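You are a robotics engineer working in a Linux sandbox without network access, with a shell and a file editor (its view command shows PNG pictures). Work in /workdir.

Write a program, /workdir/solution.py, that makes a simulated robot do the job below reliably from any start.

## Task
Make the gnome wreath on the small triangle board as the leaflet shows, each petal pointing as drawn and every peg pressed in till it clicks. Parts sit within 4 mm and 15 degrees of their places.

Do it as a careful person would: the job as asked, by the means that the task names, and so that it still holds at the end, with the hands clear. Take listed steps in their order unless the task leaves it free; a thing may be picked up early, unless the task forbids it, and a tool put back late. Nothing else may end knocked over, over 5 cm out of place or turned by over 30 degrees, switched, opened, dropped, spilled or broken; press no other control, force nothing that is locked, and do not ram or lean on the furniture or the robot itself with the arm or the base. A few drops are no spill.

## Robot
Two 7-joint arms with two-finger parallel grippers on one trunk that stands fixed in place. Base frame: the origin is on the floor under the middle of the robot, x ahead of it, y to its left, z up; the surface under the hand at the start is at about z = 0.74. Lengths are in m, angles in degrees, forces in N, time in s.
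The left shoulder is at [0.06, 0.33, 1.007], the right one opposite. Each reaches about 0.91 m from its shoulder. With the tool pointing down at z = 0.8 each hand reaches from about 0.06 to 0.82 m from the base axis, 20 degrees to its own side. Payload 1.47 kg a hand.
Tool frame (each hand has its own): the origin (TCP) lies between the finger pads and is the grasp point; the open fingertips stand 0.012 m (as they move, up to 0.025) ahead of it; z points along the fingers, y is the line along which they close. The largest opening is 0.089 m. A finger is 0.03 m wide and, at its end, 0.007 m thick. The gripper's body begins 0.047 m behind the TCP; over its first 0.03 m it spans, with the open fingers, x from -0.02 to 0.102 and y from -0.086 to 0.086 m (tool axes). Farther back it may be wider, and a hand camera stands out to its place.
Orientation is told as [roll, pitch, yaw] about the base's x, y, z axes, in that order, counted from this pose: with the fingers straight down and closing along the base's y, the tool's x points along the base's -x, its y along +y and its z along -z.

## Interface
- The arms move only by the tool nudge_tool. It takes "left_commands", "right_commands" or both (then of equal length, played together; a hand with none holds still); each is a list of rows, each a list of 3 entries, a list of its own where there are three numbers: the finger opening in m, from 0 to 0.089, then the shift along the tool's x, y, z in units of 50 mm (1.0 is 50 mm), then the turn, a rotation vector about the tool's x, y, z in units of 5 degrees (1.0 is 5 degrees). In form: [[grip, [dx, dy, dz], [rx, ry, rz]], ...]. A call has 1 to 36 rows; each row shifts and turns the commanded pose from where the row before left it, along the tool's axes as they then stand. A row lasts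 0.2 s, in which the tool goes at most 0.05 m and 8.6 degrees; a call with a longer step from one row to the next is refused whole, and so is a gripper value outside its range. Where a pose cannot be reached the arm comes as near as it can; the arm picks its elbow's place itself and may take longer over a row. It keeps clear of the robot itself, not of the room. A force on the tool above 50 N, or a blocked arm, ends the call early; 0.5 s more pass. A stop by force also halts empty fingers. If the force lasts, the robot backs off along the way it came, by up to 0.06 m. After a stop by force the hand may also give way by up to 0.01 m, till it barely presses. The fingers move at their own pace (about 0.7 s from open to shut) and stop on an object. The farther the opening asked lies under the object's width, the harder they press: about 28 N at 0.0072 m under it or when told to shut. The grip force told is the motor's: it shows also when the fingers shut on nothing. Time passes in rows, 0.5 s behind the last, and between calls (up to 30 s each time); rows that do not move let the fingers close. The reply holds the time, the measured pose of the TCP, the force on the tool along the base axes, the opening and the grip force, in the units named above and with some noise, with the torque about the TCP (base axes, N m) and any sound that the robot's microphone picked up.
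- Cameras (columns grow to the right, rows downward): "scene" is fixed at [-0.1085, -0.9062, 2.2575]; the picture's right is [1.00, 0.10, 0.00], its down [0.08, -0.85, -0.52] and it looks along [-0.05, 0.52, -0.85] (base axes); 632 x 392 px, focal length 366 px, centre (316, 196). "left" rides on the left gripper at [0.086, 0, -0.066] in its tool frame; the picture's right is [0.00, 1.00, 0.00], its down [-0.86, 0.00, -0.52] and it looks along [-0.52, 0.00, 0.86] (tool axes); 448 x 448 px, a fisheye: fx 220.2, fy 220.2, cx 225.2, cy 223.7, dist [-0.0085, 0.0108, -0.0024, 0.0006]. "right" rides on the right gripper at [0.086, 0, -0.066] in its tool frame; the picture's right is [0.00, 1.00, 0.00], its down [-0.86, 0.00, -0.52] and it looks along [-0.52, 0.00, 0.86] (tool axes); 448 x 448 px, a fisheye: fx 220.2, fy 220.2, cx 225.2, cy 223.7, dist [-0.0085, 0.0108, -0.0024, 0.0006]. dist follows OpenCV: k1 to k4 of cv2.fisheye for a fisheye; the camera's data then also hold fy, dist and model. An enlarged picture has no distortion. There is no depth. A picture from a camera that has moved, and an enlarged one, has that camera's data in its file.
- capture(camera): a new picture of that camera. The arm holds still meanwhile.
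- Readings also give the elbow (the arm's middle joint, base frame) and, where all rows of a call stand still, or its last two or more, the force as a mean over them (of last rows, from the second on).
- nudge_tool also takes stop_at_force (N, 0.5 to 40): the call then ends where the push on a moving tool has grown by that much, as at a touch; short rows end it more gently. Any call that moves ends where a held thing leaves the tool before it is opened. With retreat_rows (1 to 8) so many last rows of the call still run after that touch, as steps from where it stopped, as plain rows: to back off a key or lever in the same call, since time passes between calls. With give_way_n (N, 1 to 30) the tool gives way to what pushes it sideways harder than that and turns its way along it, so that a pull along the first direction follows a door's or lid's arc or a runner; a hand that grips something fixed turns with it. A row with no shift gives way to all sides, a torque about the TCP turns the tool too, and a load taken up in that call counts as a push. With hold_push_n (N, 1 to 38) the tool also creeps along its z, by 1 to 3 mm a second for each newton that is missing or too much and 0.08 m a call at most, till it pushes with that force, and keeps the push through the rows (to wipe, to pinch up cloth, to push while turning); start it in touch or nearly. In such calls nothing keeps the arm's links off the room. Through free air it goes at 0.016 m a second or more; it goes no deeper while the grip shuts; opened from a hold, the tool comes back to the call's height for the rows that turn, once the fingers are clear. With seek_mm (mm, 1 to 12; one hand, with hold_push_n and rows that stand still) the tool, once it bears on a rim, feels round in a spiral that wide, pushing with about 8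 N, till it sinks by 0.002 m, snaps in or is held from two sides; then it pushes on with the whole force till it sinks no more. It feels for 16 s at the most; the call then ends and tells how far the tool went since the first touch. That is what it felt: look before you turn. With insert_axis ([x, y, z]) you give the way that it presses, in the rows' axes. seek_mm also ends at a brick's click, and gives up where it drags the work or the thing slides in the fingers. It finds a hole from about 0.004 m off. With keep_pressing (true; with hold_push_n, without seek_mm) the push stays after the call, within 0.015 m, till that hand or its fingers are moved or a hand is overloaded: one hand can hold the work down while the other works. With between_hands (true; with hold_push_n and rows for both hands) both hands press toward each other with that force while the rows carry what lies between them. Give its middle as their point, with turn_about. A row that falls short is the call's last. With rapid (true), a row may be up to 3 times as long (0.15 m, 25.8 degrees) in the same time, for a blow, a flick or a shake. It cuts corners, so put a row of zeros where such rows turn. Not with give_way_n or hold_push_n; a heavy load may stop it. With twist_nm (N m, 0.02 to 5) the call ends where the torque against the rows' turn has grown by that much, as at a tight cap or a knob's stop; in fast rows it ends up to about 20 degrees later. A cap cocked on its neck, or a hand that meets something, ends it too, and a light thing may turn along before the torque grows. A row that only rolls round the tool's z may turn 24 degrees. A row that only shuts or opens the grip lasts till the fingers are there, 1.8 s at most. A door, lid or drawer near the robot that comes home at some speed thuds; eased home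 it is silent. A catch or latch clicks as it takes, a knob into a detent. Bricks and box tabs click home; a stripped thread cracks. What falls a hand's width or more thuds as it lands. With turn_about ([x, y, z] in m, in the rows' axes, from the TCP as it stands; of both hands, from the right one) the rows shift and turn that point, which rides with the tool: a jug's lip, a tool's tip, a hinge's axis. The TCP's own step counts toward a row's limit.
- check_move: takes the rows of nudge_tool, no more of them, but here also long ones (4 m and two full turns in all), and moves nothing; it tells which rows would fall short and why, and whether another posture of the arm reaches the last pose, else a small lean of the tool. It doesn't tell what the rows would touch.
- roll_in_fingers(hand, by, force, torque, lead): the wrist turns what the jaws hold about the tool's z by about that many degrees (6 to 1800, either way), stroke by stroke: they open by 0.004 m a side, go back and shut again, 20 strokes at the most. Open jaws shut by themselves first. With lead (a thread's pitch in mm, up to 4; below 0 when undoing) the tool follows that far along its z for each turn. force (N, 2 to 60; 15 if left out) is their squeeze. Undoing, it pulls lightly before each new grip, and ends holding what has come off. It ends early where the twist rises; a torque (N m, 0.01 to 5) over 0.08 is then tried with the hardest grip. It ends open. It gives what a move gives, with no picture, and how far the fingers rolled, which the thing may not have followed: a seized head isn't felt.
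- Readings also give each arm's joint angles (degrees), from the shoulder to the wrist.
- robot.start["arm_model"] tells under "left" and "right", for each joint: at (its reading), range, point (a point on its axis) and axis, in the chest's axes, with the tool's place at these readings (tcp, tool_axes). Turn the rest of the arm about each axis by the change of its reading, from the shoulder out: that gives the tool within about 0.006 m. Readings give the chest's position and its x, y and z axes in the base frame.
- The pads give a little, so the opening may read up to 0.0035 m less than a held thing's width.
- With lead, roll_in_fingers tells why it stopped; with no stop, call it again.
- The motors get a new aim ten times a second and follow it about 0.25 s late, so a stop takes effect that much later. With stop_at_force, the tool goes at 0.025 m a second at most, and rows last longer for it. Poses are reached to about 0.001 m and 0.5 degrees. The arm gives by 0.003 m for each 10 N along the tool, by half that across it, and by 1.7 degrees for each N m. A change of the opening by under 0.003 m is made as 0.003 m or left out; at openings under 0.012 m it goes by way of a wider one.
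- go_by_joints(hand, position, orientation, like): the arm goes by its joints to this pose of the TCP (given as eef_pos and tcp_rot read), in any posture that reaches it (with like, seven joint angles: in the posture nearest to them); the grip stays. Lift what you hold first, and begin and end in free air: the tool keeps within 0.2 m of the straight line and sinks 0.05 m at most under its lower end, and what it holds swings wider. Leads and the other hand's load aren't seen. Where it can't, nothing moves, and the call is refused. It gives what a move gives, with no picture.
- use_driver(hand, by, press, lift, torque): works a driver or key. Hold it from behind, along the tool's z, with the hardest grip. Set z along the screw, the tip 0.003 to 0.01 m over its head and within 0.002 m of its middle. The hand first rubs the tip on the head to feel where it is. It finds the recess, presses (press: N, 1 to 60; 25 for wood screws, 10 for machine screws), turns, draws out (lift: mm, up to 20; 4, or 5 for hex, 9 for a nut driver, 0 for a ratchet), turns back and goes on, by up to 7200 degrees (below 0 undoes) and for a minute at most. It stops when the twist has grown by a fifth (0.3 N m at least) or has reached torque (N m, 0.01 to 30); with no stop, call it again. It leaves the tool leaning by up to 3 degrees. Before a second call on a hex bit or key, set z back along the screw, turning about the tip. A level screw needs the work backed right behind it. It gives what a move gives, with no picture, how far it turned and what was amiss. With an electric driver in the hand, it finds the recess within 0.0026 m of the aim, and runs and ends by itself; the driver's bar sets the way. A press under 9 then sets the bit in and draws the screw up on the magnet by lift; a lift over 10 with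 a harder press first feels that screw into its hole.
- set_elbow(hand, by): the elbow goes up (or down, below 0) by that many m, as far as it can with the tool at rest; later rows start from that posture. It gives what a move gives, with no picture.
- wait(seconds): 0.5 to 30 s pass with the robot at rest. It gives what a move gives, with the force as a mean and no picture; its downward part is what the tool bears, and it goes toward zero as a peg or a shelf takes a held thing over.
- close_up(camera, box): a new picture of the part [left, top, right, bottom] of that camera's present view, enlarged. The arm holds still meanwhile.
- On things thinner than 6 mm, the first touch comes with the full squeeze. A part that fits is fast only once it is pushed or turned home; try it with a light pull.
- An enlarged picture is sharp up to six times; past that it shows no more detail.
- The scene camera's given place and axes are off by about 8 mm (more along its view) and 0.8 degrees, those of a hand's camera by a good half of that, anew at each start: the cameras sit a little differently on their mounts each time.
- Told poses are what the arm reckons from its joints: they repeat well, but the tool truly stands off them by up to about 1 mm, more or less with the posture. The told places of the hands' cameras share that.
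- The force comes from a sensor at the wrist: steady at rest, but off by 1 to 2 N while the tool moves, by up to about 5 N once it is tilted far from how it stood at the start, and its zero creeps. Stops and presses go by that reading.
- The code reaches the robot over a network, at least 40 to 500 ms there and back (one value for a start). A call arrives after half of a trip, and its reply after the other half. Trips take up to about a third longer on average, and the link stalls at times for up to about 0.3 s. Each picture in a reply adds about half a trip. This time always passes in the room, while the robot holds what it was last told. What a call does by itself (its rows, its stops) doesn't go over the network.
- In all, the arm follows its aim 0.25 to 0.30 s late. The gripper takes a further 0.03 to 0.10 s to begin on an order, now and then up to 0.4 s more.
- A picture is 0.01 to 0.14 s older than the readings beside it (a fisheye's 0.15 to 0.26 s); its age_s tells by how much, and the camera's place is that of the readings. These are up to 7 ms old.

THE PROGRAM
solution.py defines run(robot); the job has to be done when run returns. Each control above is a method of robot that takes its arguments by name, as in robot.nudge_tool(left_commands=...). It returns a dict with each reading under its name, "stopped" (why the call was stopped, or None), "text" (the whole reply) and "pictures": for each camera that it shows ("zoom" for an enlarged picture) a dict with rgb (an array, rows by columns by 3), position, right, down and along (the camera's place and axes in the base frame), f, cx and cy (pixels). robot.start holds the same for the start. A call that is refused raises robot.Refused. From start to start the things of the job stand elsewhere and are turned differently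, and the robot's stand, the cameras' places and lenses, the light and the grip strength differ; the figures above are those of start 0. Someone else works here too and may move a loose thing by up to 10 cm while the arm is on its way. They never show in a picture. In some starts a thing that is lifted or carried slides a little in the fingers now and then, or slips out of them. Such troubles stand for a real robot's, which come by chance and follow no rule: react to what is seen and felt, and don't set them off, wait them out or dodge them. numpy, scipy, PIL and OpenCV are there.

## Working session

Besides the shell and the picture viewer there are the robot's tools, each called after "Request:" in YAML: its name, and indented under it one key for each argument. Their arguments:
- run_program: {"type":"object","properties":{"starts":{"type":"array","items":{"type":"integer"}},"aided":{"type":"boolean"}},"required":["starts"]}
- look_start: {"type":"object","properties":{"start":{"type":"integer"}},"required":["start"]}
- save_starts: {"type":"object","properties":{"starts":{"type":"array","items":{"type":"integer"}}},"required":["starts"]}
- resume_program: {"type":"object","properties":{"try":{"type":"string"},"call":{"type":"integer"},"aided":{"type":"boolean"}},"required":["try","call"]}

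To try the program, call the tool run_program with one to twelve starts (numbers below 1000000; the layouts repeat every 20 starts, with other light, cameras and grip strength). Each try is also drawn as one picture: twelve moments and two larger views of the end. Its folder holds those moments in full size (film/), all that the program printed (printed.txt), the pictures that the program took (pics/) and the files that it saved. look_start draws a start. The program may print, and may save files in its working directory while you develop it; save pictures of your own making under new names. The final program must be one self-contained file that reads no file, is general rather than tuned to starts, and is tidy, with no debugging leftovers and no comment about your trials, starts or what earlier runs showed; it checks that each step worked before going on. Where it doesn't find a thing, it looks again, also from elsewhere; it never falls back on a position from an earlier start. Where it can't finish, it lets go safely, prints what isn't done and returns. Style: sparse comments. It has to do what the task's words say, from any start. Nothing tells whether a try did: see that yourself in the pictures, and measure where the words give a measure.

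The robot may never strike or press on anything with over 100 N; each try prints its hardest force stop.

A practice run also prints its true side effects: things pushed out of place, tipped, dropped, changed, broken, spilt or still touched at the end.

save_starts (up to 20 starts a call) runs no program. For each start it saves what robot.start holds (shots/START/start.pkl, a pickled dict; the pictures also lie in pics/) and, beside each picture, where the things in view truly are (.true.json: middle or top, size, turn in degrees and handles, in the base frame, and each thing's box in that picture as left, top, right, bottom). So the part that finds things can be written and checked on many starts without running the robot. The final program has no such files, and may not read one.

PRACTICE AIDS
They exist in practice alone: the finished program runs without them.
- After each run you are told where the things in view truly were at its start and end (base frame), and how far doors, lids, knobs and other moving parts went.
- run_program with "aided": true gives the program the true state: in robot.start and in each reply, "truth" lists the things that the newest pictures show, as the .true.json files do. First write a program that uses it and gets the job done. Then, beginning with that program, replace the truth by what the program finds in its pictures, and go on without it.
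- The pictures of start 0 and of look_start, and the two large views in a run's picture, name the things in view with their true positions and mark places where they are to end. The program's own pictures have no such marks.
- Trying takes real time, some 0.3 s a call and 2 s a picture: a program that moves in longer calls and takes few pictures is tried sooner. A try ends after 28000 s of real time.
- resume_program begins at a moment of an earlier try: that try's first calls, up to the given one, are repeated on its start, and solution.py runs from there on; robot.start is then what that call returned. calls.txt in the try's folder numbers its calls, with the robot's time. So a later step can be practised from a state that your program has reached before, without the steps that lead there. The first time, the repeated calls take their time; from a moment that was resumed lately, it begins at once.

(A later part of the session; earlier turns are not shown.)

Request:
run_program:
  starts: [12,13,14,15,16,17,18,19]

```text
start 12: the program ran to its end; ended at 139 s after 73 calls; force stops 0; side effects: none; picture: runs/012_start12/film.png
truly, at the start (base frame, m): white peg petal middle [0.305, -0.25, 0.782], turned -90.0 degrees; white peg petal middle [0.359, -0.25, 0.782], turned -90.0 degrees; white peg petal middle [0.413, -0.25, 0.782], turned -90.0 degrees; white peg petal middle [0.433, -0.153, 0.768], turned -167.0 degrees; white peg petal middle [0.521, -0.25, 0.782], turned -90.0 degrees; white peg petal middle [0.654, -0.358, 0.757], turned 65.0 degrees; white peg petal middle [0.332, -0.357, 0.782], turned -90.0 degrees; white peg petal middle [0.386, -0.357, 0.782], turned -90.0 degrees; white peg petal middle [0.44, -0.357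, 0.782], turned -90.0 degrees; white peg petal middle [0.494, -0.357, 0.782], turned -90.0 degrees; white peg petal middle [0.548, -0.357, 0.782], turned -90.0 degrees; red peg petal middle [0.32, 0.42, 0.782], turned -90.0 degrees; red peg petal middle [0.38, 0.42, 0.782], turned -90.0 degrees; red peg petal middle [0.44, 0.42, 0.782], turned -90.0 degrees; red peg petal middle [0.5, 0.42, 0.782], turned -90.0 degrees; red peg petal middle [0.604, 0.423, 0.761], turned -40.0 degrees
truly, at the end (base frame, m): white peg petal middle [0.305, -0.25, 0.782], turned -90.0 degrees; white peg petal middle [0.359, -0.25, 0.782], turned -90.0 degrees; white peg petal middle [0.413, -0.25, 0.782], turned -90.0 degrees; white peg petal middle [0.433, -0.153, 0.768], turned -167.0 degrees; white peg petal middle [0.521, -0.25, 0.782], turned -90.0 degrees; white peg petal middle [0.654, -0.358, 0.757], turned 65.0 degrees; white peg petal middle [0.332, -0.357, 0.782], turned -90.0 degrees; white peg petal middle [0.386, -0.357, 0.782], turned -90.0 degrees; white peg petal middle [0.44, -0.357, 0.782], turned -90.0 degrees; white peg petal middle [0.494, -0.357, 0.782], turned -90.0 degrees; white peg petal middle [0.548, -0.357, 0.782], turned -90.0 degrees; red peg petal middle [0.32, 0.42, 0.782], turned -90.0 degrees; red peg petal middle [0.38, 0.42, 0.782], turned -90.0 degrees; red peg petal middle [0.44, 0.42, 0.782], turned -90.0 degrees; red peg petal middle [0.5, 0.42, 0.782], turned -90.0 degrees; red peg petal middle [0.604, 0.423, 0.761], turned -40.0 degrees

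start 13: the program ran to its end; ended at 194 s after 89 calls; force stops 0; side effects: none; picture: runs/012_start13/film.png
truly, at the start (base frame, m): white peg petal middle [0.305, -0.2, 0.782], turned -90.0 degrees; white peg petal middle [0.359, -0.2, 0.782], turned -90.0 degrees; white peg petal middle [0.413, -0.2, 0.782], turned -90.0 degrees; white peg petal middle [0.621, -0.298, 0.761], turned -135.0 degrees; white peg petal middle [0.521, -0.2, 0.782], turned -90.0 degrees; white peg petal middle [0.634, -0.188, 0.761], turned 172.0 degrees; white peg petal middle [0.332, -0.307, 0.782], turned -90.0 degrees; white peg petal middle [0.386, -0.307, 0.782], turned -90.0 degrees; white peg petal middle [0.372, -0.112, 0.768], turned 175.0 degrees; white peg petal middle [0.494, -0.307, 0.782], turned -90.0 degrees; white peg petal middle [0.548, -0.307, 0.782], turned -90.0 degrees; red peg petal middle [0.275, 0.464, 0.759], turned 113.0 degrees; red peg petal middle [0.38, 0.47, 0.782], turned -90.0 degrees; red peg petal middle [0.44, 0.47, 0.782], turned -90.0 degrees; red peg petal middle [0.5, 0.47, 0.782], turned -90.0 degrees; red peg petal middle [0.614, 0.445, 0.754], turned 123.0 degrees
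truly, at the end (base frame, m): white peg petal middle [0.305, -0.2, 0.782], turned -90.0 degrees; white peg petal middle [0.359, -0.2, 0.782], turned -90.0 degrees; white peg petal middle [0.413, -0.2, 0.782], turned -90.0 degrees; white peg petal middle [0.621, -0.298, 0.761], turned -135.0 degrees; white peg petal middle [0.521, -0.2, 0.782], turned -90.0 degrees; white peg petal middle [0.634, -0.188, 0.761], turned 172.0 degrees; white peg petal middle [0.332, -0.307, 0.782], turned -90.0 degrees; white peg petal middle [0.386, -0.307, 0.782], turned -90.0 degrees; white peg petal middle [0.372, -0.112, 0.768], turned 175.0 degrees; white peg petal middle [0.494, -0.307, 0.782], turned -90.0 degrees; white peg petal middle [0.548, -0.307, 0.782], turned -90.0 degrees; red peg petal middle [0.275, 0.464, 0.759], turned 113.0 degrees; red peg petal middle [0.38, 0.47, 0.782], turned -90.0 degrees; red peg petal middle [0.44, 0.47, 0.782], turned -90.0 degrees; red peg petal middle [0.5, 0.47, 0.782], turned -90.0 degrees; red peg petal middle [0.614, 0.445, 0.754], turned 123.0 degrees

start 14: the program ran to its end; ended at 128 s after 65 calls; force stops 0; side effects: none; picture: runs/012_start14/film.png
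truly, at the start (base frame, m): white peg petal middle [0.255, -0.35, 0.782], turned -90.0 degrees; white peg petal middle [0.309, -0.35, 0.782], turned -90.0 degrees; white peg petal middle [0.363, -0.35, 0.782], turned -90.0 degrees; white peg petal middle [0.417, -0.35, 0.782], turned -90.0 degrees; white peg petal middle [0.471, -0.35, 0.782], turned -90.0 degrees; white peg petal middle [0.567, -0.353, 0.76], turned 75.0 degrees; white peg petal middle [0.282, -0.457, 0.782], turned -90.0 degrees; white peg petal middle [0.336, -0.457, 0.782], turned -90.0 degrees; white peg petal middle [0.39, -0.457, 0.782], turned -90.0 degrees; white peg petal middle [0.444, -0.457, 0.782], turned -90.0 degrees; white peg petal middle [0.58, -0.444, 0.757], turned -114.0 degrees; red peg petal middle [0.27, 0.32, 0.782], turned -90.0 degrees; red peg petal middle [0.33, 0.32, 0.782], turned -90.0 degrees; red peg petal middle [0.39, 0.32, 0.782], turned -90.0 degrees; red peg petal middle [0.45, 0.32, 0.782], turned -90.0 degrees; red peg petal middle [0.594, 0.267, 0.757], turned 108.0 degrees
truly, at the end (base frame, m): white peg petal middle [0.255, -0.35, 0.782], turned -90.0 degrees; white peg petal middle [0.309, -0.35, 0.782], turned -90.0 degrees; white peg petal middle [0.363, -0.35, 0.782], turned -90.0 degrees; white peg petal middle [0.417, -0.35, 0.782], turned -90.0 degrees; white peg petal middle [0.471, -0.35, 0.782], turned -90.0 degrees; white peg petal middle [0.567, -0.353, 0.76], turned 75.0 degrees; white peg petal middle [0.282, -0.457, 0.782], turned -90.0 degrees; white peg petal middle [0.336, -0.457, 0.782], turned -90.0 degrees; white peg petal middle [0.39, -0.457, 0.782], turned -90.0 degrees; white peg petal middle [0.444, -0.457, 0.782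], turned -90.0 degrees; white peg petal middle [0.58, -0.444, 0.757], turned -114.0 degrees; red peg petal middle [0.27, 0.32, 0.782], turned -90.0 degrees; red peg petal middle [0.33, 0.32, 0.782], turned -90.0 degrees; red peg petal middle [0.39, 0.32, 0.782], turned -90.0 degrees; red peg petal middle [0.45, 0.32, 0.782], turned -90.0 degrees; red peg petal middle [0.594, 0.267, 0.757], turned 108.0 degrees

start 15: the program ran to its end; ended at 162 s after 97 calls; force stops 0; side effects: none; picture: runs/012_start15/film.png
truly, at the start (base frame, m): white peg petal middle [0.305, -0.25, 0.782], turned -90.0 degrees; white peg petal middle [0.359, -0.25, 0.782], turned -90.0 degrees; white peg petal middle [0.358, -0.152, 0.768], turned -165.0 degrees; white peg petal middle [0.438, -0.221, 0.773], turned -103.0 degrees; white peg petal middle [0.516, -0.168, 0.768], turned 0.0 degrees; white peg petal middle [0.619, -0.278, 0.759], turned 57.0 degrees; white peg petal middle [0.262, -0.33, 0.763], turned -143.0 degrees; white peg petal middle [0.386, -0.357, 0.782], turned -90.0 degrees; white peg petal middle [0.44, -0.357, 0.782], turned -90.0 degrees; white peg petal middle [0.505, -0.273, 0.768], turned 32.0 degrees; white peg petal middle [0.548, -0.357, 0.782], turned -90.0 degrees; red peg petal middle [0.32, 0.42, 0.782], turned -90.0 degrees; red peg petal middle [0.38, 0.42, 0.782], turned -90.0 degrees; red peg petal middle [0.44, 0.42, 0.782], turned -90.0 degrees; red peg petal middle [0.5, 0.42, 0.782], turned -90.0 degrees; red peg petal middle [0.565, 0.444, 0.768], turned 119.0 degrees
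truly, at the end (base frame, m): white peg petal middle [0.305, -0.25, 0.782], turned -90.0 degrees; white peg petal middle [0.359, -0.25, 0.782], turned -90.0 degrees; white peg petal middle [0.358, -0.152, 0.768], turned -165.0 degrees; white peg petal middle [0.438, -0.221, 0.773], turned -103.0 degrees; white peg petal middle [0.516, -0.168, 0.768], turned 0.0 degrees; white peg petal middle [0.619, -0.278, 0.759], turned 57.0 degrees; white peg petal middle [0.262, -0.33, 0.763], turned -143.0 degrees; white peg petal middle [0.386, -0.357, 0.782], turned -90.0 degrees; white peg petal middle [0.44, -0.357, 0.782], turned -90.0 degrees; white peg petal middle [0.505, -0.273, 0.768], turned 32.0 degrees; white peg petal middle [0.548, -0.357, 0.782], turned -90.0 degrees; red peg petal middle [0.32, 0.42, 0.782], turned -90.0 degrees; red peg petal middle [0.38, 0.42, 0.782], turned -90.0 degrees; red peg petal middle [0.44, 0.42, 0.782], turned -90.0 degrees; red peg petal middle [0.5, 0.42, 0.782], turned -90.0 degrees; red peg petal middle [0.565, 0.444, 0.768], turned 119.0 degrees

start 16: the program ran to its end; ended at 150 s after 81 calls; force stops 0; side effects: none; picture: runs/012_start16/film.png
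truly, at the start (base frame, m): white peg petal middle [0.255, -0.4, 0.782], turned -90.0 degrees; white peg petal middle [0.34, -0.298, 0.768], turned -4.0 degrees; white peg petal middle [0.363, -0.4, 0.782], turned -90.0 degrees; white peg petal middle [0.417, -0.4, 0.782], turned -90.0 degrees; white peg petal middle [0.459, -0.308, 0.768], turned -8.0 degrees; white peg petal middle [0.579, -0.459, 0.758], turned 6.0 degrees; white peg petal middle [0.282, -0.507, 0.782], turned -90.0 degrees; white peg petal middle [0.336, -0.507, 0.782], turned -90.0 degrees; white peg petal middle [0.39, -0.507, 0.782], turned -90.0 degrees; white peg petal middle [0.444, -0.507, 0.782], turned -90.0 degrees; white peg petal middle [0.498, -0.507, 0.782], turned -90.0 degrees; red peg petal middle [0.27, 0.27, 0.782], turned -90.0 degrees; red peg petal middle [0.33, 0.27, 0.782], turned -90.0 degrees; red peg petal middle [0.39, 0.27, 0.782], turned -90.0 degrees; red peg petal middle [0.45, 0.27, 0.782], turned -90.0 degrees; red peg petal middle [0.583, 0.236, 0.761], turned 24.0 degrees
truly, at the end (base frame, m): white peg petal middle [0.255, -0.4, 0.782], turned -90.0 degrees; white peg petal middle [0.34, -0.298, 0.768], turned -4.0 degrees; white peg petal middle [0.363, -0.4, 0.782], turned -90.0 degrees; white peg petal middle [0.417, -0.4, 0.782], turned -90.0 degrees; white peg petal middle [0.459, -0.308, 0.768], turned -8.0 degrees; white peg petal middle [0.579, -0.459, 0.758], turned 6.0 degrees; white peg petal middle [0.282, -0.507, 0.782], turned -90.0 degrees; white peg petal middle [0.336, -0.507, 0.782], turned -90.0 degrees; white peg petal middle [0.39, -0.507, 0.782], turned -90.0 degrees; white peg petal middle [0.444, -0.507, 0.782], turned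 -90.0 degrees; white peg petal middle [0.498, -0.507, 0.782], turned -90.0 degrees; red peg petal middle [0.27, 0.27, 0.782], turned -90.0 degrees; red peg petal middle [0.33, 0.27, 0.782], turned -90.0 degrees; red peg petal middle [0.39, 0.27, 0.782], turned -90.0 degrees; red peg petal middle [0.45, 0.27, 0.782], turned -90.0 degrees; red peg petal middle [0.583, 0.236, 0.761], turned 24.0 degrees

start 17: the program ran to its end; ended at 178 s after 97 calls; force stops 0; side effects: none; picture: runs/012_start17/film.png
truly, at the start (base frame, m): white peg petal middle [0.291, -0.175, 0.768], turned -95.0 degrees; white peg petal middle [0.359, -0.25, 0.782], turned -90.0 degrees; white peg petal middle [0.413, -0.25, 0.782], turned -90.0 degrees; white peg petal middle [0.467, -0.25, 0.782], turned -90.0 degrees; white peg petal middle [0.576, -0.232, 0.77], turned 2.0 degrees; white peg petal middle [0.517, -0.165, 0.768], turned 16.0 degrees; white peg petal middle [0.396, -0.157, 0.768], turned 176.0 degrees; white peg petal middle [0.386, -0.357, 0.782], turned -90.0 degrees; white peg petal middle [0.44, -0.357, 0.782], turned -90.0 degrees; white peg petal middle [0.494, -0.357, 0.782], turned -90.0 degrees; white peg petal middle [0.623, -0.32, 0.761], turned 167.0 degrees; red peg petal middle [0.295, 0.497, 0.761], turned 121.0 degrees; red peg petal middle [0.38, 0.42, 0.782], turned -90.0 degrees; red peg petal middle [0.44, 0.42, 0.782], turned -90.0 degrees; red peg petal middle [0.5, 0.42, 0.782], turned -90.0 degrees; red peg petal middle [0.597, 0.412, 0.749], turned 102.0 degrees
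truly, at the end (base frame, m): white peg petal middle [0.291, -0.175, 0.768], turned -95.0 degrees; white peg petal middle [0.359, -0.25, 0.782], turned -90.0 degrees; white peg petal middle [0.413, -0.25, 0.782], turned -90.0 degrees; white peg petal middle [0.467, -0.25, 0.782], turned -90.0 degrees; white peg petal middle [0.576, -0.232, 0.77], turned 2.0 degrees; white peg petal middle [0.517, -0.165, 0.768], turned 16.0 degrees; white peg petal middle [0.396, -0.157, 0.768], turned 176.0 degrees; white peg petal middle [0.386, -0.357, 0.782], turned -90.0 degrees; white peg petal middle [0.44, -0.357, 0.782], turned -90.0 degrees; white peg petal middle [0.494, -0.357, 0.782], turned -90.0 degrees; white peg petal middle [0.623, -0.32, 0.761], turned 167.0 degrees; red peg petal middle [0.295, 0.497, 0.761], turned 121.0 degrees; red peg petal middle [0.38, 0.42, 0.782], turned -90.0 degrees; red peg petal middle [0.44, 0.42, 0.782], turned -90.0 degrees; red peg petal middle [0.5, 0.42, 0.782], turned -90.0 degrees; red peg petal middle [0.597, 0.412, 0.749], turned 102.0 degrees

start 18: the program ran to its end; ended at 159 s after 89 calls; force stops 0; side effects: none; picture: runs/012_start18/film.png
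truly, at the start (base frame, m): white peg petal middle [0.255, -0.4, 0.782], turned -90.0 degrees; white peg petal middle [0.309, -0.4, 0.782], turned -90.0 degrees; white peg petal middle [0.363, -0.4, 0.782], turned -90.0 degrees; white peg petal middle [0.438, -0.32, 0.753], turned -27.0 degrees; white peg petal middle [0.343, -0.307, 0.768], turned 177.0 degrees; white peg petal middle [0.581, -0.465, 0.757], turned -101.0 degrees; white peg petal middle [0.282, -0.507, 0.782], turned -90.0 degrees; white peg petal middle [0.336, -0.507, 0.782], turned -90.0 degrees; white peg petal middle [0.39, -0.507, 0.782], turned -90.0 degrees; white peg petal middle [0.444, -0.507, 0.782], turned -90.0 degrees; white peg petal middle [0.498, -0.427, 0.753], turned 31.0 degrees; red peg petal middle [0.27, 0.27, 0.782], turned -90.0 degrees; red peg petal middle [0.33, 0.27, 0.782], turned -90.0 degrees; red peg petal middle [0.39, 0.27, 0.782], turned -90.0 degrees; red peg petal middle [0.45, 0.27, 0.782], turned -90.0 degrees; red peg petal middle [0.543, 0.271, 0.768], turned -111.0 degrees
truly, at the end (base frame, m): white peg petal middle [0.255, -0.4, 0.782], turned -90.0 degrees; white peg petal middle [0.309, -0.4, 0.782], turned -90.0 degrees; white peg petal middle [0.363, -0.4, 0.782], turned -90.0 degrees; white peg petal middle [0.438, -0.32, 0.753], turned -27.0 degrees; white peg petal middle [0.343, -0.307, 0.768], turned 177.0 degrees; white peg petal middle [0.581, -0.465, 0.757], turned -101.0 degrees; white peg petal middle [0.282, -0.507, 0.782], turned -90.0 degrees; white peg petal middle [0.336, -0.507, 0.782], turned -90.0 degrees; white peg petal middle [0.39, -0.507, 0.782], turned -90.0 degrees; white peg petal middle [0.444, -0.507, 0.782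], turned -90.0 degrees; white peg petal middle [0.498, -0.427, 0.753], turned 31.0 degrees; red peg petal middle [0.27, 0.27, 0.782], turned -90.0 degrees; red peg petal middle [0.33, 0.27, 0.782], turned -90.0 degrees; red peg petal middle [0.39, 0.27, 0.782], turned -90.0 degrees; red peg petal middle [0.45, 0.27, 0.782], turned -90.0 degrees; red peg petal middle [0.543, 0.271, 0.768], turned -111.0 degrees

start 19: the program ran to its end; ended at 136 s after 81 calls; force stops 0; side effects: none; picture: runs/012_start19/film.png
truly, at the start (base frame, m): white peg petal middle [0.445, -0.259, 0.768], turned -178.0 degrees; white peg petal middle [0.459, -0.35, 0.782], turned -90.0 degrees; white peg petal middle [0.513, -0.35, 0.782], turned -90.0 degrees; white peg petal middle [0.567, -0.35, 0.782], turned -90.0 degrees; white peg petal middle [0.628, -0.252, 0.768], turned -167.0 degrees; white peg petal middle [0.716, -0.369, 0.76], turned 66.0 degrees; white peg petal middle [0.432, -0.457, 0.782], turned -90.0 degrees; white peg petal middle [0.486, -0.457, 0.782], turned -90.0 degrees; white peg petal middle [0.54, -0.457, 0.782], turned -90.0 degrees; white peg petal middle [0.594, -0.457, 0.782], turned -90.0 degrees; white peg petal middle [0.648, -0.457, 0.782], turned -90.0 degrees; red peg petal middle [0.42, 0.32, 0.782], turned -90.0 degrees; red peg petal middle [0.48, 0.32, 0.782], turned -90.0 degrees; red peg petal middle [0.54, 0.32, 0.782], turned -90.0 degrees; red peg petal middle [0.6, 0.32, 0.782], turned -90.0 degrees; red peg petal middle [0.674, 0.304, 0.771], turned 166.0 degrees
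truly, at the end (base frame, m): white peg petal middle [0.445, -0.259, 0.768], turned -178.0 degrees; white peg petal middle [0.459, -0.35, 0.782], turned -90.0 degrees; white peg petal middle [0.513, -0.35, 0.782], turned -90.0 degrees; white peg petal middle [0.567, -0.35, 0.782], turned -90.0 degrees; white peg petal middle [0.628, -0.252, 0.768], turned -167.0 degrees; white peg petal middle [0.716, -0.369, 0.76], turned 66.0 degrees; white peg petal middle [0.432, -0.457, 0.782], turned -90.0 degrees; white peg petal middle [0.486, -0.457, 0.782], turned -90.0 degrees; white peg petal middle [0.54, -0.457, 0.782], turned -90.0 degrees; white peg petal middle [0.594, -0.457, 0.782], turned -90.0 degrees; white peg petal middle [0.648, -0.457, 0.782], turned -90.0 degrees; red peg petal middle [0.42, 0.32, 0.782], turned -90.0 degrees; red peg petal middle [0.48, 0.32, 0.782], turned -90.0 degrees; red peg petal middle [0.54, 0.32, 0.782], turned -90.0 degrees; red peg petal middle [0.6, 0.32, 0.782], turned -90.0 degrees; red peg petal middle [0.674, 0.304, 0.771], turned 166.0 degrees
```

```bash
cd /workdir && ls && wc src/*.py && cat src/a_core.py src/c_arm.py
```

```text
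ba0.py
ba1.py
ba2.py
base.py
cal0.pkl
kit0.py
log.txt
mont.py
pics
rect.py
runs
shots
solution.py
src
start0
stitch.py
tmp
   96   300  2205 src/a_core.py
  153   749  6521 src/c_arm.py
   75   430  3470 src/d_camera.py
   31   254  2028 src/dev_collect.py
   32   243  1817 src/dev_log.py
    1   437  3609 src/dev_tab.py
  388  2413 19650 total
"""Builds the gnome wreath: finds the kit and its parts with the hand cameras, plans grasps and
hand-overs against a model of the table, and presses each peg in until it clicks."""
from collections import namedtuple

import cv2
import numpy as np
from scipy import ndimage
from scipy.optimize import least_squares
from scipy.spatial import ConvexHull, cKDTree

MM = 0.001
DEG = np.pi / 180
X, Y, Z = np.eye(3)


# ---------------------------------------------------------------- geometry

def unit(v):
    return v / (np.linalg.norm(v, axis=-1, keepdims=True) + 1e-12)


def rot(v):
    return cv2.Rodrigues(np.asarray(v, float))[0]


def rotvec(R):
    return cv2.Rodrigues(np.ascontiguousarray(R[:3, :3]))[0].ravel()


def pose(R=None, p=(0, 0, 0)):
    T = np.eye(4)
    T[:3, 3] = p
    if R is not None:
        T[:3, :3] = R
    return T


def shift(p):
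    return pose(None, p)


def twist(v):
    """Pose from a shift and a rotation vector."""
    return pose(rot(v[3:6]), v[:3])


def inv(T):
    return pose(T[:3, :3].T, -T[:3, :3].T @ T[:3, 3])


def apply(T, points):
    return np.asarray(points) @ T[:3, :3].T + T[:3, 3]


def between(a, b):
    """The smallest rotation vector that turns direction a into b."""
    axis = np.cross(a, b)
    if np.linalg.norm(axis) < 1e-9:
        axis = np.cross(a, X if abs(a[0]) < 0.9 else Y)
    return unit(axis) * np.arccos(np.clip(a @ b, -1, 1))


def angle(a, b):
    return np.arccos(np.clip(unit(a) @ unit(b), -1, 1))


def wrap(a):
    return (a + np.pi) % (2 * np.pi) - np.pi


def heading(yaw):
    return np.array([np.cos(yaw), np.sin(yaw), 0.0])


TOOL_DOWN = np.diag([-1.0, 1.0, -1.0])


def tool_rotation(yaw, lean=(0, 0, 0)):
    return rot(lean) @ rot(Z * yaw) @ TOOL_DOWN


def yaw_and_lean(R):
    lean = between(-Z, R[:3, 2])
    flat = rot(-lean) @ R[:3, :3] @ TOOL_DOWN
    return np.arctan2(flat[1, 0], flat[0, 0]), lean


def from_rpy(rpy):
    r, p, y = np.radians(rpy)
    return rot(Z * y) @ rot(Y * p) @ rot(X * r) @ TOOL_DOWN


def to_rpy(R):
    M = R[:3, :3] @ TOOL_DOWN
    return np.degrees([np.arctan2(M[2, 1], M[2, 2]), -np.arcsin(np.clip(M[2, 0], -1, 1)),
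                       np.arctan2(M[1, 0], M[0, 0])]).tolist()


# ---------------------------------------------------------------- arms

FULL_OPEN = 0.089
STILL = [0.0, 0.0, 0.0]


class Kinematics:
    def __init__(self, model, chest):
        self.zero = np.radians(model['at'])
        self.limits = np.radians(model['range'])
        self.points = apply(chest, model['point'])
        self.axes = unit(np.array(model['axis']) @ chest[:3, :3].T)
        self.tool = chest @ pose(rot(rotvec(np.array(model['tool_axes']).T)), model['tcp'])
        self.shoulder = self.points[0]

    def forward(self, q):
        R, t = np.eye(3), np.zeros(3)
        points, axes = np.empty((7, 3)), np.empty((7, 3))
        for k in range(7):
            points[k], axes[k] = R @ self.points[k] + t, R @ self.axes[k]
            R = R @ rot(self.axes[k] * (q[k] - self.zero[k]))
            t = points[k] - R @ self.points[k]
        return pose(R, t) @ self.tool, points, axes

    def solve(self, goal, q, steps=25):
        """Joint angles near q that reach the goal, or None."""
        for _ in range(steps):
            T, points, axes = self.forward(q)
            error = np.r_[goal[:3, 3] - T[:3, 3], 0.3 * rotvec(goal[:3, :3] @ T[:3, :3].T)]
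            if np.linalg.norm(error) < MM:
                return q
            J = np.r_[np.cross(axes, T[:3, 3] - points).T, 0.3 * axes.T]
            step = J.T @ np.linalg.solve(J @ J.T + 4e-4 * np.eye(6), error)
            q = q + step * min(1.0, 0.5 / np.abs(step).max())
            q[:6] = np.clip(q[:6], self.limits[:6, 0] + 0.1, self.limits[:6, 1] - 0.1)
        return None


class Arm:
    def __init__(self, hands, side):
        self.hands, self.side = hands, side
        self.sign = 1 if side == 'left' else -1
        start = hands.robot.start
        chest = pose(np.array(start['chest axes']).T, start['chest position'])
        self.kin = Kinematics(start['arm_model'][side], chest)
        self.mount = CAMERA_MOUNT
        self.opening = FULL_OPEN
        self.read(start)
        self.aim = self.T
        self.home_q = self.q

    @property
    def other(self):
        return self.hands.left if self.side == 'right' else self.hands.right

    def read(self, reply):
        self.T = pose(from_rpy(reply[self.side + '_tcp_rot']), reply[self.side + '_eef_pos'])
        self.q = np.radians(reply[self.side + '_joint angles'])
        self.width = reply[self.side + '_grip_width']
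        self.force = np.array(reply[self.side + '_force'])

    def path(self, goal, step, turn):
        """Poses on the straight way to the goal, rolling the way that the wrist allows."""
        (yaw0, lean0), (yaw1, lean1) = yaw_and_lean(self.aim), yaw_and_lean(goal)
        p0, p1 = self.aim[:3, 3], goal[:3, 3]

        def way(roll, count):
            return [pose(tool_rotation(yaw0 + s * roll, lean0 + s * (lean1 - lean0)), p0 + s * (p1 - p0))
                    for s in np.arange(1, count + 1) / count]

        roll = wrap(yaw1 - yaw0)
        if abs(roll) > 10 * DEG or np.linalg.norm(p1 - p0) > 0.15:
            q = self.q
            for T in way(roll, 6):
                solved = self.kin.solve(T, q)
                q = q if solved is None else solved
            if abs(q[6]) > 190 * DEG:
                roll -= 2 * np.pi * np.sign(q[6]) * self.sign
        sweep = np.hypot(roll, np.linalg.norm(lean1 - lean0))
        return way(roll, int(np.ceil(max(np.linalg.norm(p1 - p0) / step, sweep / turn, 1))))

    def rows(self, poses):
        rows, last = [], self.aim
        for T in poses:
            step = inv(last) @ T
            rows.append([self.opening, (step[:3, 3] / 0.05).tolist(), (rotvec(step) / (5 * DEG)).tolist()])
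            last = T
        return rows

    def play(self, poses, **options):
        """Sends the poses as rows; tells whether they all ran and were reached."""
        for k in range(0, len(poses), 36):
            reply = self.hands.call('nudge_tool', **{self.side + '_commands': self.rows(poses[k:k + 36])}, **options)
            self.aim = poses[k:k + 36][-1]
            if reply['stopped'] or 'out of reach' in reply['text'] or 'hold_push_n' in options:
                self.aim = self.T
                if reply['stopped'] or not self.is_at(poses[k:k + 36][-1]):
                    return False
        return True

    def is_at(self, T, distance=3 * MM, turn=2 * DEG):
        error = inv(self.T) @ T
        return np.linalg.norm(error[:3, 3]) < distance and np.linalg.norm(rotvec(error)) < turn

    def move(self, goal, step=0.04, turn=8 * DEG, rest=0, **options):
        return self.play(self.path(goal, step, turn) + [goal] * rest, **options)

    def set_opening(self, opening):
        self.opening = float(np.clip(opening, 0, FULL_OPEN))
        return self.play([self.aim] * 3)

    def look(self, target, radius):
        """An enlarged picture of what lies within radius of the target."""
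        q = apply(inv(self.T @ self.mount), target)
        lens = self.hands.robot.start['pictures'][self.side]
        middle = lens['f'] * angle(q, Z) * unit(q[:2]) + [lens['cx'], lens['cy']]
        size = np.array(lens['rgb'].shape[1::-1])
        half = np.clip(lens['f'] * np.arctan(radius / np.linalg.norm(q)), 38, 135)
        middle = np.clip(middle, half, size - half)
        box = [int(v) for v in np.r_[middle - half, middle + half]]
        reply = self.hands.call('close_up', camera=self.side, box=box)
        hands = [(arm.T, arm.width) for arm in (self, self.other)]
        return View(reply['pictures']['zoom'], self.side, self.T, self.mount, hands)

    def facing(self, target, yaw, distance, slant, lean=(0, 0, 0)):
        """The tool pose that puts the target this far from the camera, slant off the tool's axis."""
        R = tool_rotation(yaw, lean)
        seen = CAMERA_MOUNT[:3, 3] + distance * np.array([-np.sin(slant), 0, np.cos(slant)])
        return pose(R, target - R @ seen)

    def bearing(self, point):
        d = point - self.kin.shoulder
        return np.arctan2(d[1], d[0])


class Hands:
    def __init__(self, robot):
        self.robot = robot
        self.clicks = 0
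        self.left, self.right = Arm(self, 'left'), Arm(self, 'right')

    def __iter__(self):
        return iter((self.left, self.right))

    def call(self, control, **arguments):
        reply = getattr(self.robot, control)(**arguments)
        if 'left_eef_pos' in reply:
            for arm in self:
                arm.read(reply)
        self.clicks += any(sound in str(reply.get('heard')) for sound in ('snap', 'click'))
        return reply
```

```bash
cd /workdir && cat src/d_camera.py src/dev_log.py src/dev_collect.py kit0.py ba2.py mont.py
```

```text
# ---------------------------------------------------------------- cameras

CAMERA_MOUNT = pose(np.array([Y, [-0.8557, 0, -0.5175], [-0.5175, 0, 0.8557]]).T, [0.086, 0, -0.066])


class View:
    """An undistorted picture from a hand's camera, with both hands as they stood."""

    def __init__(self, picture, side, tool, mount, hands):
        self.rgb = np.ascontiguousarray(picture['rgb'])
        self.f = picture['f']
        self.centre = np.array([picture['cx'], picture['cy']]) - 0.5
        self.side, self.tool, self.hands = side, tool, hands
        self.size = np.array(self.rgb.shape[1::-1])
        self.set_mount(mount)

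    def set_mount(self, mount):
        self.T = self.tool @ mount
        self.eye = self.T[:3, 3]

    def local(self, points):
        return (points - self.eye) @ self.T[:3, :3]

    def project(self, points):
        q = self.local(points)
        return self.f * q[..., :2] / np.maximum(q[..., 2:], 1e-3) + self.centre

    def rays(self, pixels):
        q = (np.asarray(pixels) - self.centre) / self.f
        return np.concatenate([q, np.ones_like(q[..., :1])], axis=-1) @ self.T[:3, :3].T

    def on_level(self, pixels, z):
        d = self.rays(pixels)
        return self.eye + d * (z - self.eye[2]) / np.minimum(d[..., 2:], -1e-3)

    def holds(self, pixels, margin=0):
        return np.all((pixels >= margin) & (pixels <= self.size - 1 - margin), axis=-1)


def dark_dots(view, diameter):
    """Middles of the dark dots of about this many pixels across on a pale grey ground."""
    smooth = cv2.GaussianBlur(view.rgb.astype(np.float32), (0, 0), 0.7)
    size = 2 * int(diameter * 1.1) + 3
    ground = cv2.morphologyEx(smooth, cv2.MORPH_CLOSE, cv2.getStructuringElement(cv2.MORPH_ELLIPSE, (size, size)))
    depth = 1 - smooth[..., 2] / (ground[..., 2] + 1)
    labels, _ = ndimage.label((depth > 0.3) & (ground[..., 2] > 0.7 * ground[..., 0]) & (ground[..., 2] > 35))
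    dots = []
    for k, (rows, cols) in enumerate(ndimage.find_objects(labels)):
        blob = labels[rows, cols] == k + 1
        if not 0.12 * diameter ** 2 < blob.sum() < 2.5 * diameter ** 2 or blob.mean() < 0.5:
            continue
        top, left = max(rows.start - 2, 0), max(cols.start - 2, 0)
        weight = np.clip((depth[top:rows.stop + 2, left:cols.stop + 2] - 0.12) / 0.35, 0, 1)
        row, col = ndimage.center_of_mass(weight)
        dots.append((left + col, top + row))
    return np.array(dots).reshape(-1, 2)


def match_pattern(points, pattern, tolerance):
    """The level pose that lays the most pattern points on the points, and how many it lays."""
    found, model = points[:, 0] + 1j * points[:, 1], pattern[:, 0] + 1j * pattern[:, 1]
    i, j = np.triu_indices(len(found), 1)
    a, b = np.nonzero(np.abs(model[:, None] - model) > 0.07)
    m, n = np.nonzero(np.abs(np.abs(found[i] - found[j])[:, None] - np.abs(model[a] - model[b])) < tolerance)
    if not len(m):
        return None, 0
    turn = np.exp(1j * np.angle((found[j] - found[i])[m] / (model[b] - model[a])[n]))
    origin = (found[i] + found[j])[m] / 2 - turn * (model[a] + model[b])[n] / 2
    laid = origin[:, None] + turn[:, None] * model
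    miss = cKDTree(points[:, :2]).query(np.stack([laid.real, laid.imag], -1), distance_upper_bound=tolerance)[0]
    k = np.argmin(np.minimum(miss, tolerance).sum(1))
    T = pose(rot(Z * np.angle(turn[k])), [origin[k].real, origin[k].imag, points[0, 2]])
    return T, int((miss[k] < tolerance).sum())


import pickle, time
LOG = open('log.txt', 'w')
def log(*a):
    print(*a, file=LOG, flush=True)
_call = Hands.call
NCALL = [0]
def _logged(self, control, **k):
    t0 = time.time()
    r = _call(self, control, **k)
    NCALL[0] += 1
    side = k.get('hand') or k.get('camera') or ('left' if 'left_commands' in k else 'right')
    extra = {a: v for a, v in r.items() if not any(a.endswith(e) for e in ('_eef_pos', '_tcp_rot', '_force', '_torque', '_grip_width', '_joint angles', '_elbow', 'mean force')) and a not in ('text', 't', 'pictures', 'truth', 'chest position', 'chest axes', 'stopped') and 'allow' not in a}
    opts = {a: v for a, v in k.items() if not a.endswith('commands') and a not in ('hand', 'camera', 'position', 'orientation', 'like')}
    if control == 'check_move':
        log('   #%d check' % NCALL[0], side[0], r['text'][:300].replace('\n', ' | '))
    elif control == 'close_up':
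        log('   #%d pic' % NCALL[0], side[0], '%.1fs' % (time.time() - t0))
    else:
        log('   #%d' % NCALL[0], r.get('t'), control[:5], side[0], len(k.get(side + '_commands', [])), opts or '', r.get(side + '_eef_pos'), r.get(side + '_tcp_rot'), 'F', r.get(side + '_force'), 'w', r.get(side + '_grip_width'),
            'q', [int(v) for v in r.get(side + '_joint angles', [])], extra or '', '%.1fs' % (time.time() - t0))
    return r
Hands.call = _logged
def dump(name, obj):
    def plain(o):
        if isinstance(o, View):
            return dict(view=True, rgb=o.rgb, f=o.f, cx=o.centre[0] + .5, cy=o.centre[1] + .5, side=o.side, tool=o.tool, mount=inv(o.tool) @ o.T, hands=o.hands)
        if isinstance(o, dict): return {k: plain(v) for k, v in o.items()}
        if isinstance(o, (list, tuple)): return [plain(v) for v in o]
        return o
    pickle.dump(plain(obj), open(name + '.pkl', 'wb'))
HOLES = np.array([(-44,-134,0),(0,-146,0),(44,-134,0),(-88,-121,0),(88,-121,0),(-22,-94,0),(22,-94,0),(-66,-81,0),(66,-81,0),(-54,-41,0),(0,-43,0),(54,-41,0),(-40,0,0),(40,0,0),(-46,35,0),(0,35,0),(46,35,0),(-23,75,0),(23,75,0),(0,182,0)])*MM
def run(robot):
    H = Hands(robot); L, R = H
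    key = np.array(robot.start['left_eef_pos'] + robot.start['right_eef_pos'])
    s = min(TAB, key=lambda s: np.abs(key - TAB[s][0]).sum())
    out = dict(layout=s, cal=[], survey=[], close=[], start=robot.start)
    def park(a): a.move(pose(tool_rotation(a.sign * 45 * DEG), [0.36, a.sign * 0.42, 1.03]))
    park(R)
    L.move(pose(tool_rotation(0), [0.47, 0.03, 1.06]), rest=2)
    v = L.look(np.array([0.46, 0.0, 0.762]), 0.25); out['first'] = v
    d = dark_dots(v, 6.5 * MM * v.f / 0.36)
    B, n = match_pattern(v.on_level(d, 0.762), HOLES, 5 * MM)
    log('board', len(d), n, B[:3, 3]); out['board'] = B
    for a in (L, R):
        T = B[:3, 3]; az = a.bearing(T); out_ax = np.cross(heading(az), Z)
        for turn, lean in ((0, 0 * Z), (90, heading(az) * 25 * DEG), (90, -heading(az) * 25 * DEG), (180, out_ax * 30 * DEG), (180, 0 * Z)):
            a.move(a.facing(T, az + a.sign * (turn + 20) * DEG, 0.26, 15 * DEG, lean), rest=2)
            out['cal'].append(a.look(T, 0.17))
        for x, y in ((0.1, 0.14), (-0.09, 0.14), (-0.09, 0.36), (0.1, 0.36)):
            T = apply(B, [x, a.sign * y, 0])
            a.move(a.facing(T, a.sign * 90 * DEG, 0.3, 8 * DEG), rest=2)
            out['survey'].append(a.look(T, 0.16))
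        for name, x, y in TAB[s][1]:
            if (name == 'white') != (a is R): continue
            T = np.array([x + 0.006, y - 0.007, 0.76]); az = a.bearing(T); vs = []
            for turn, slant in ((0, 31), (90, 31), (180, 31), (180, 0)):
                a.move(a.facing(T, az + a.sign * (turn + 20) * DEG, 0.22, slant * DEG), rest=2)
                vs.append(a.look(T, 0.11 if name == 'brim' else 0.08))
            out['close'].append((name, T, vs))
        park(a)
    dump('data', out)
KIT={0:(.49,0),1:(.49,0),2:(.44,-.05),3:(.49,.05),4:(.39,0),5:(.39,0),6:(.49,-.05),7:(.39,.05),8:(.44,-.05),9:(.39,-.05),10:(.39,-.1),11:(.49,-.05),12:(.44,.05),13:(.44,.1),14:(.39,-.05),15:(.44,.05),16:(.39,-.1),17:(.44,.05),18:(.39,-.1),19:(.54,-.05)}
exec(open('ba1.py').read().split('for mode in (0,1)')[0])
H=np.array([(-44,-134),(0,-146),(44,-134),(-88,-121),(88,-121),(-22,-94),(22,-94),(-66,-81),(66,-81),(-54,-41),(0,-43),(54,-41),(-40,0),(40,0),(-46,35),(0,35),(46,35),(-23,75),(23,75),(0,182)])/1000
for mode in (0,1):
    def res(x):
        c,s=np.cos(x[15]),np.sin(x[15])
        P=np.c_[H@np.array([[c,s],[-s,c]]),np.zeros(20)]+x[12:15]
        return np.concatenate([(proj(cam(c,np.r_[x[:6] if c['side']=='right' else x[6:12],0],mode),P[j]+(x[16:19] if c['side']=='left' else 0))-u).ravel() for c,(j,u) in zip(V,obs)])
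    s=least_squares(res,np.r_[np.zeros(12),0.49,0,0.765,0,0,0,0],loss='soft_l1',f_scale=0.5)
    print(mode,'rms',np.sqrt(np.mean(s.fun**2)),np.round(s.x*1000,1).tolist())
    if mode==0: pickle.dump(dict(right=s.x[:6],left=s.x[6:12]),open('cal0.pkl','wb'))
import cv2,glob,sys,numpy as np
fs=sorted(glob.glob(sys.argv[1]));n=int(sys.argv[2]) if len(sys.argv)>2 else 4
s=int(sys.argv[3]) if len(sys.argv)>3 else 448
if len(sys.argv)>5: fs=fs[int(sys.argv[4]):int(sys.argv[5])]
ims=[]
for f in fs:
    i=cv2.imread(f);k=s/max(i.shape[:2]);i=cv2.resize(i,None,fx=k,fy=k,interpolation=cv2.INTER_AREA)
    o=np.zeros((s,s,3),np.uint8);o[:i.shape[0],:i.shape[1]]=i[:s,:s]
    cv2.putText(o,f.split('/')[-1][:-4],(3,14),0,.5,(0,255,255),1);ims.append(o)
while len(ims)%n: ims.append(ims[0]*0)
cv2.imwrite('tmp/a.png',np.vstack([np.hstack(ims[i:i+n]) for i in range(0,len(ims),n)]))
```

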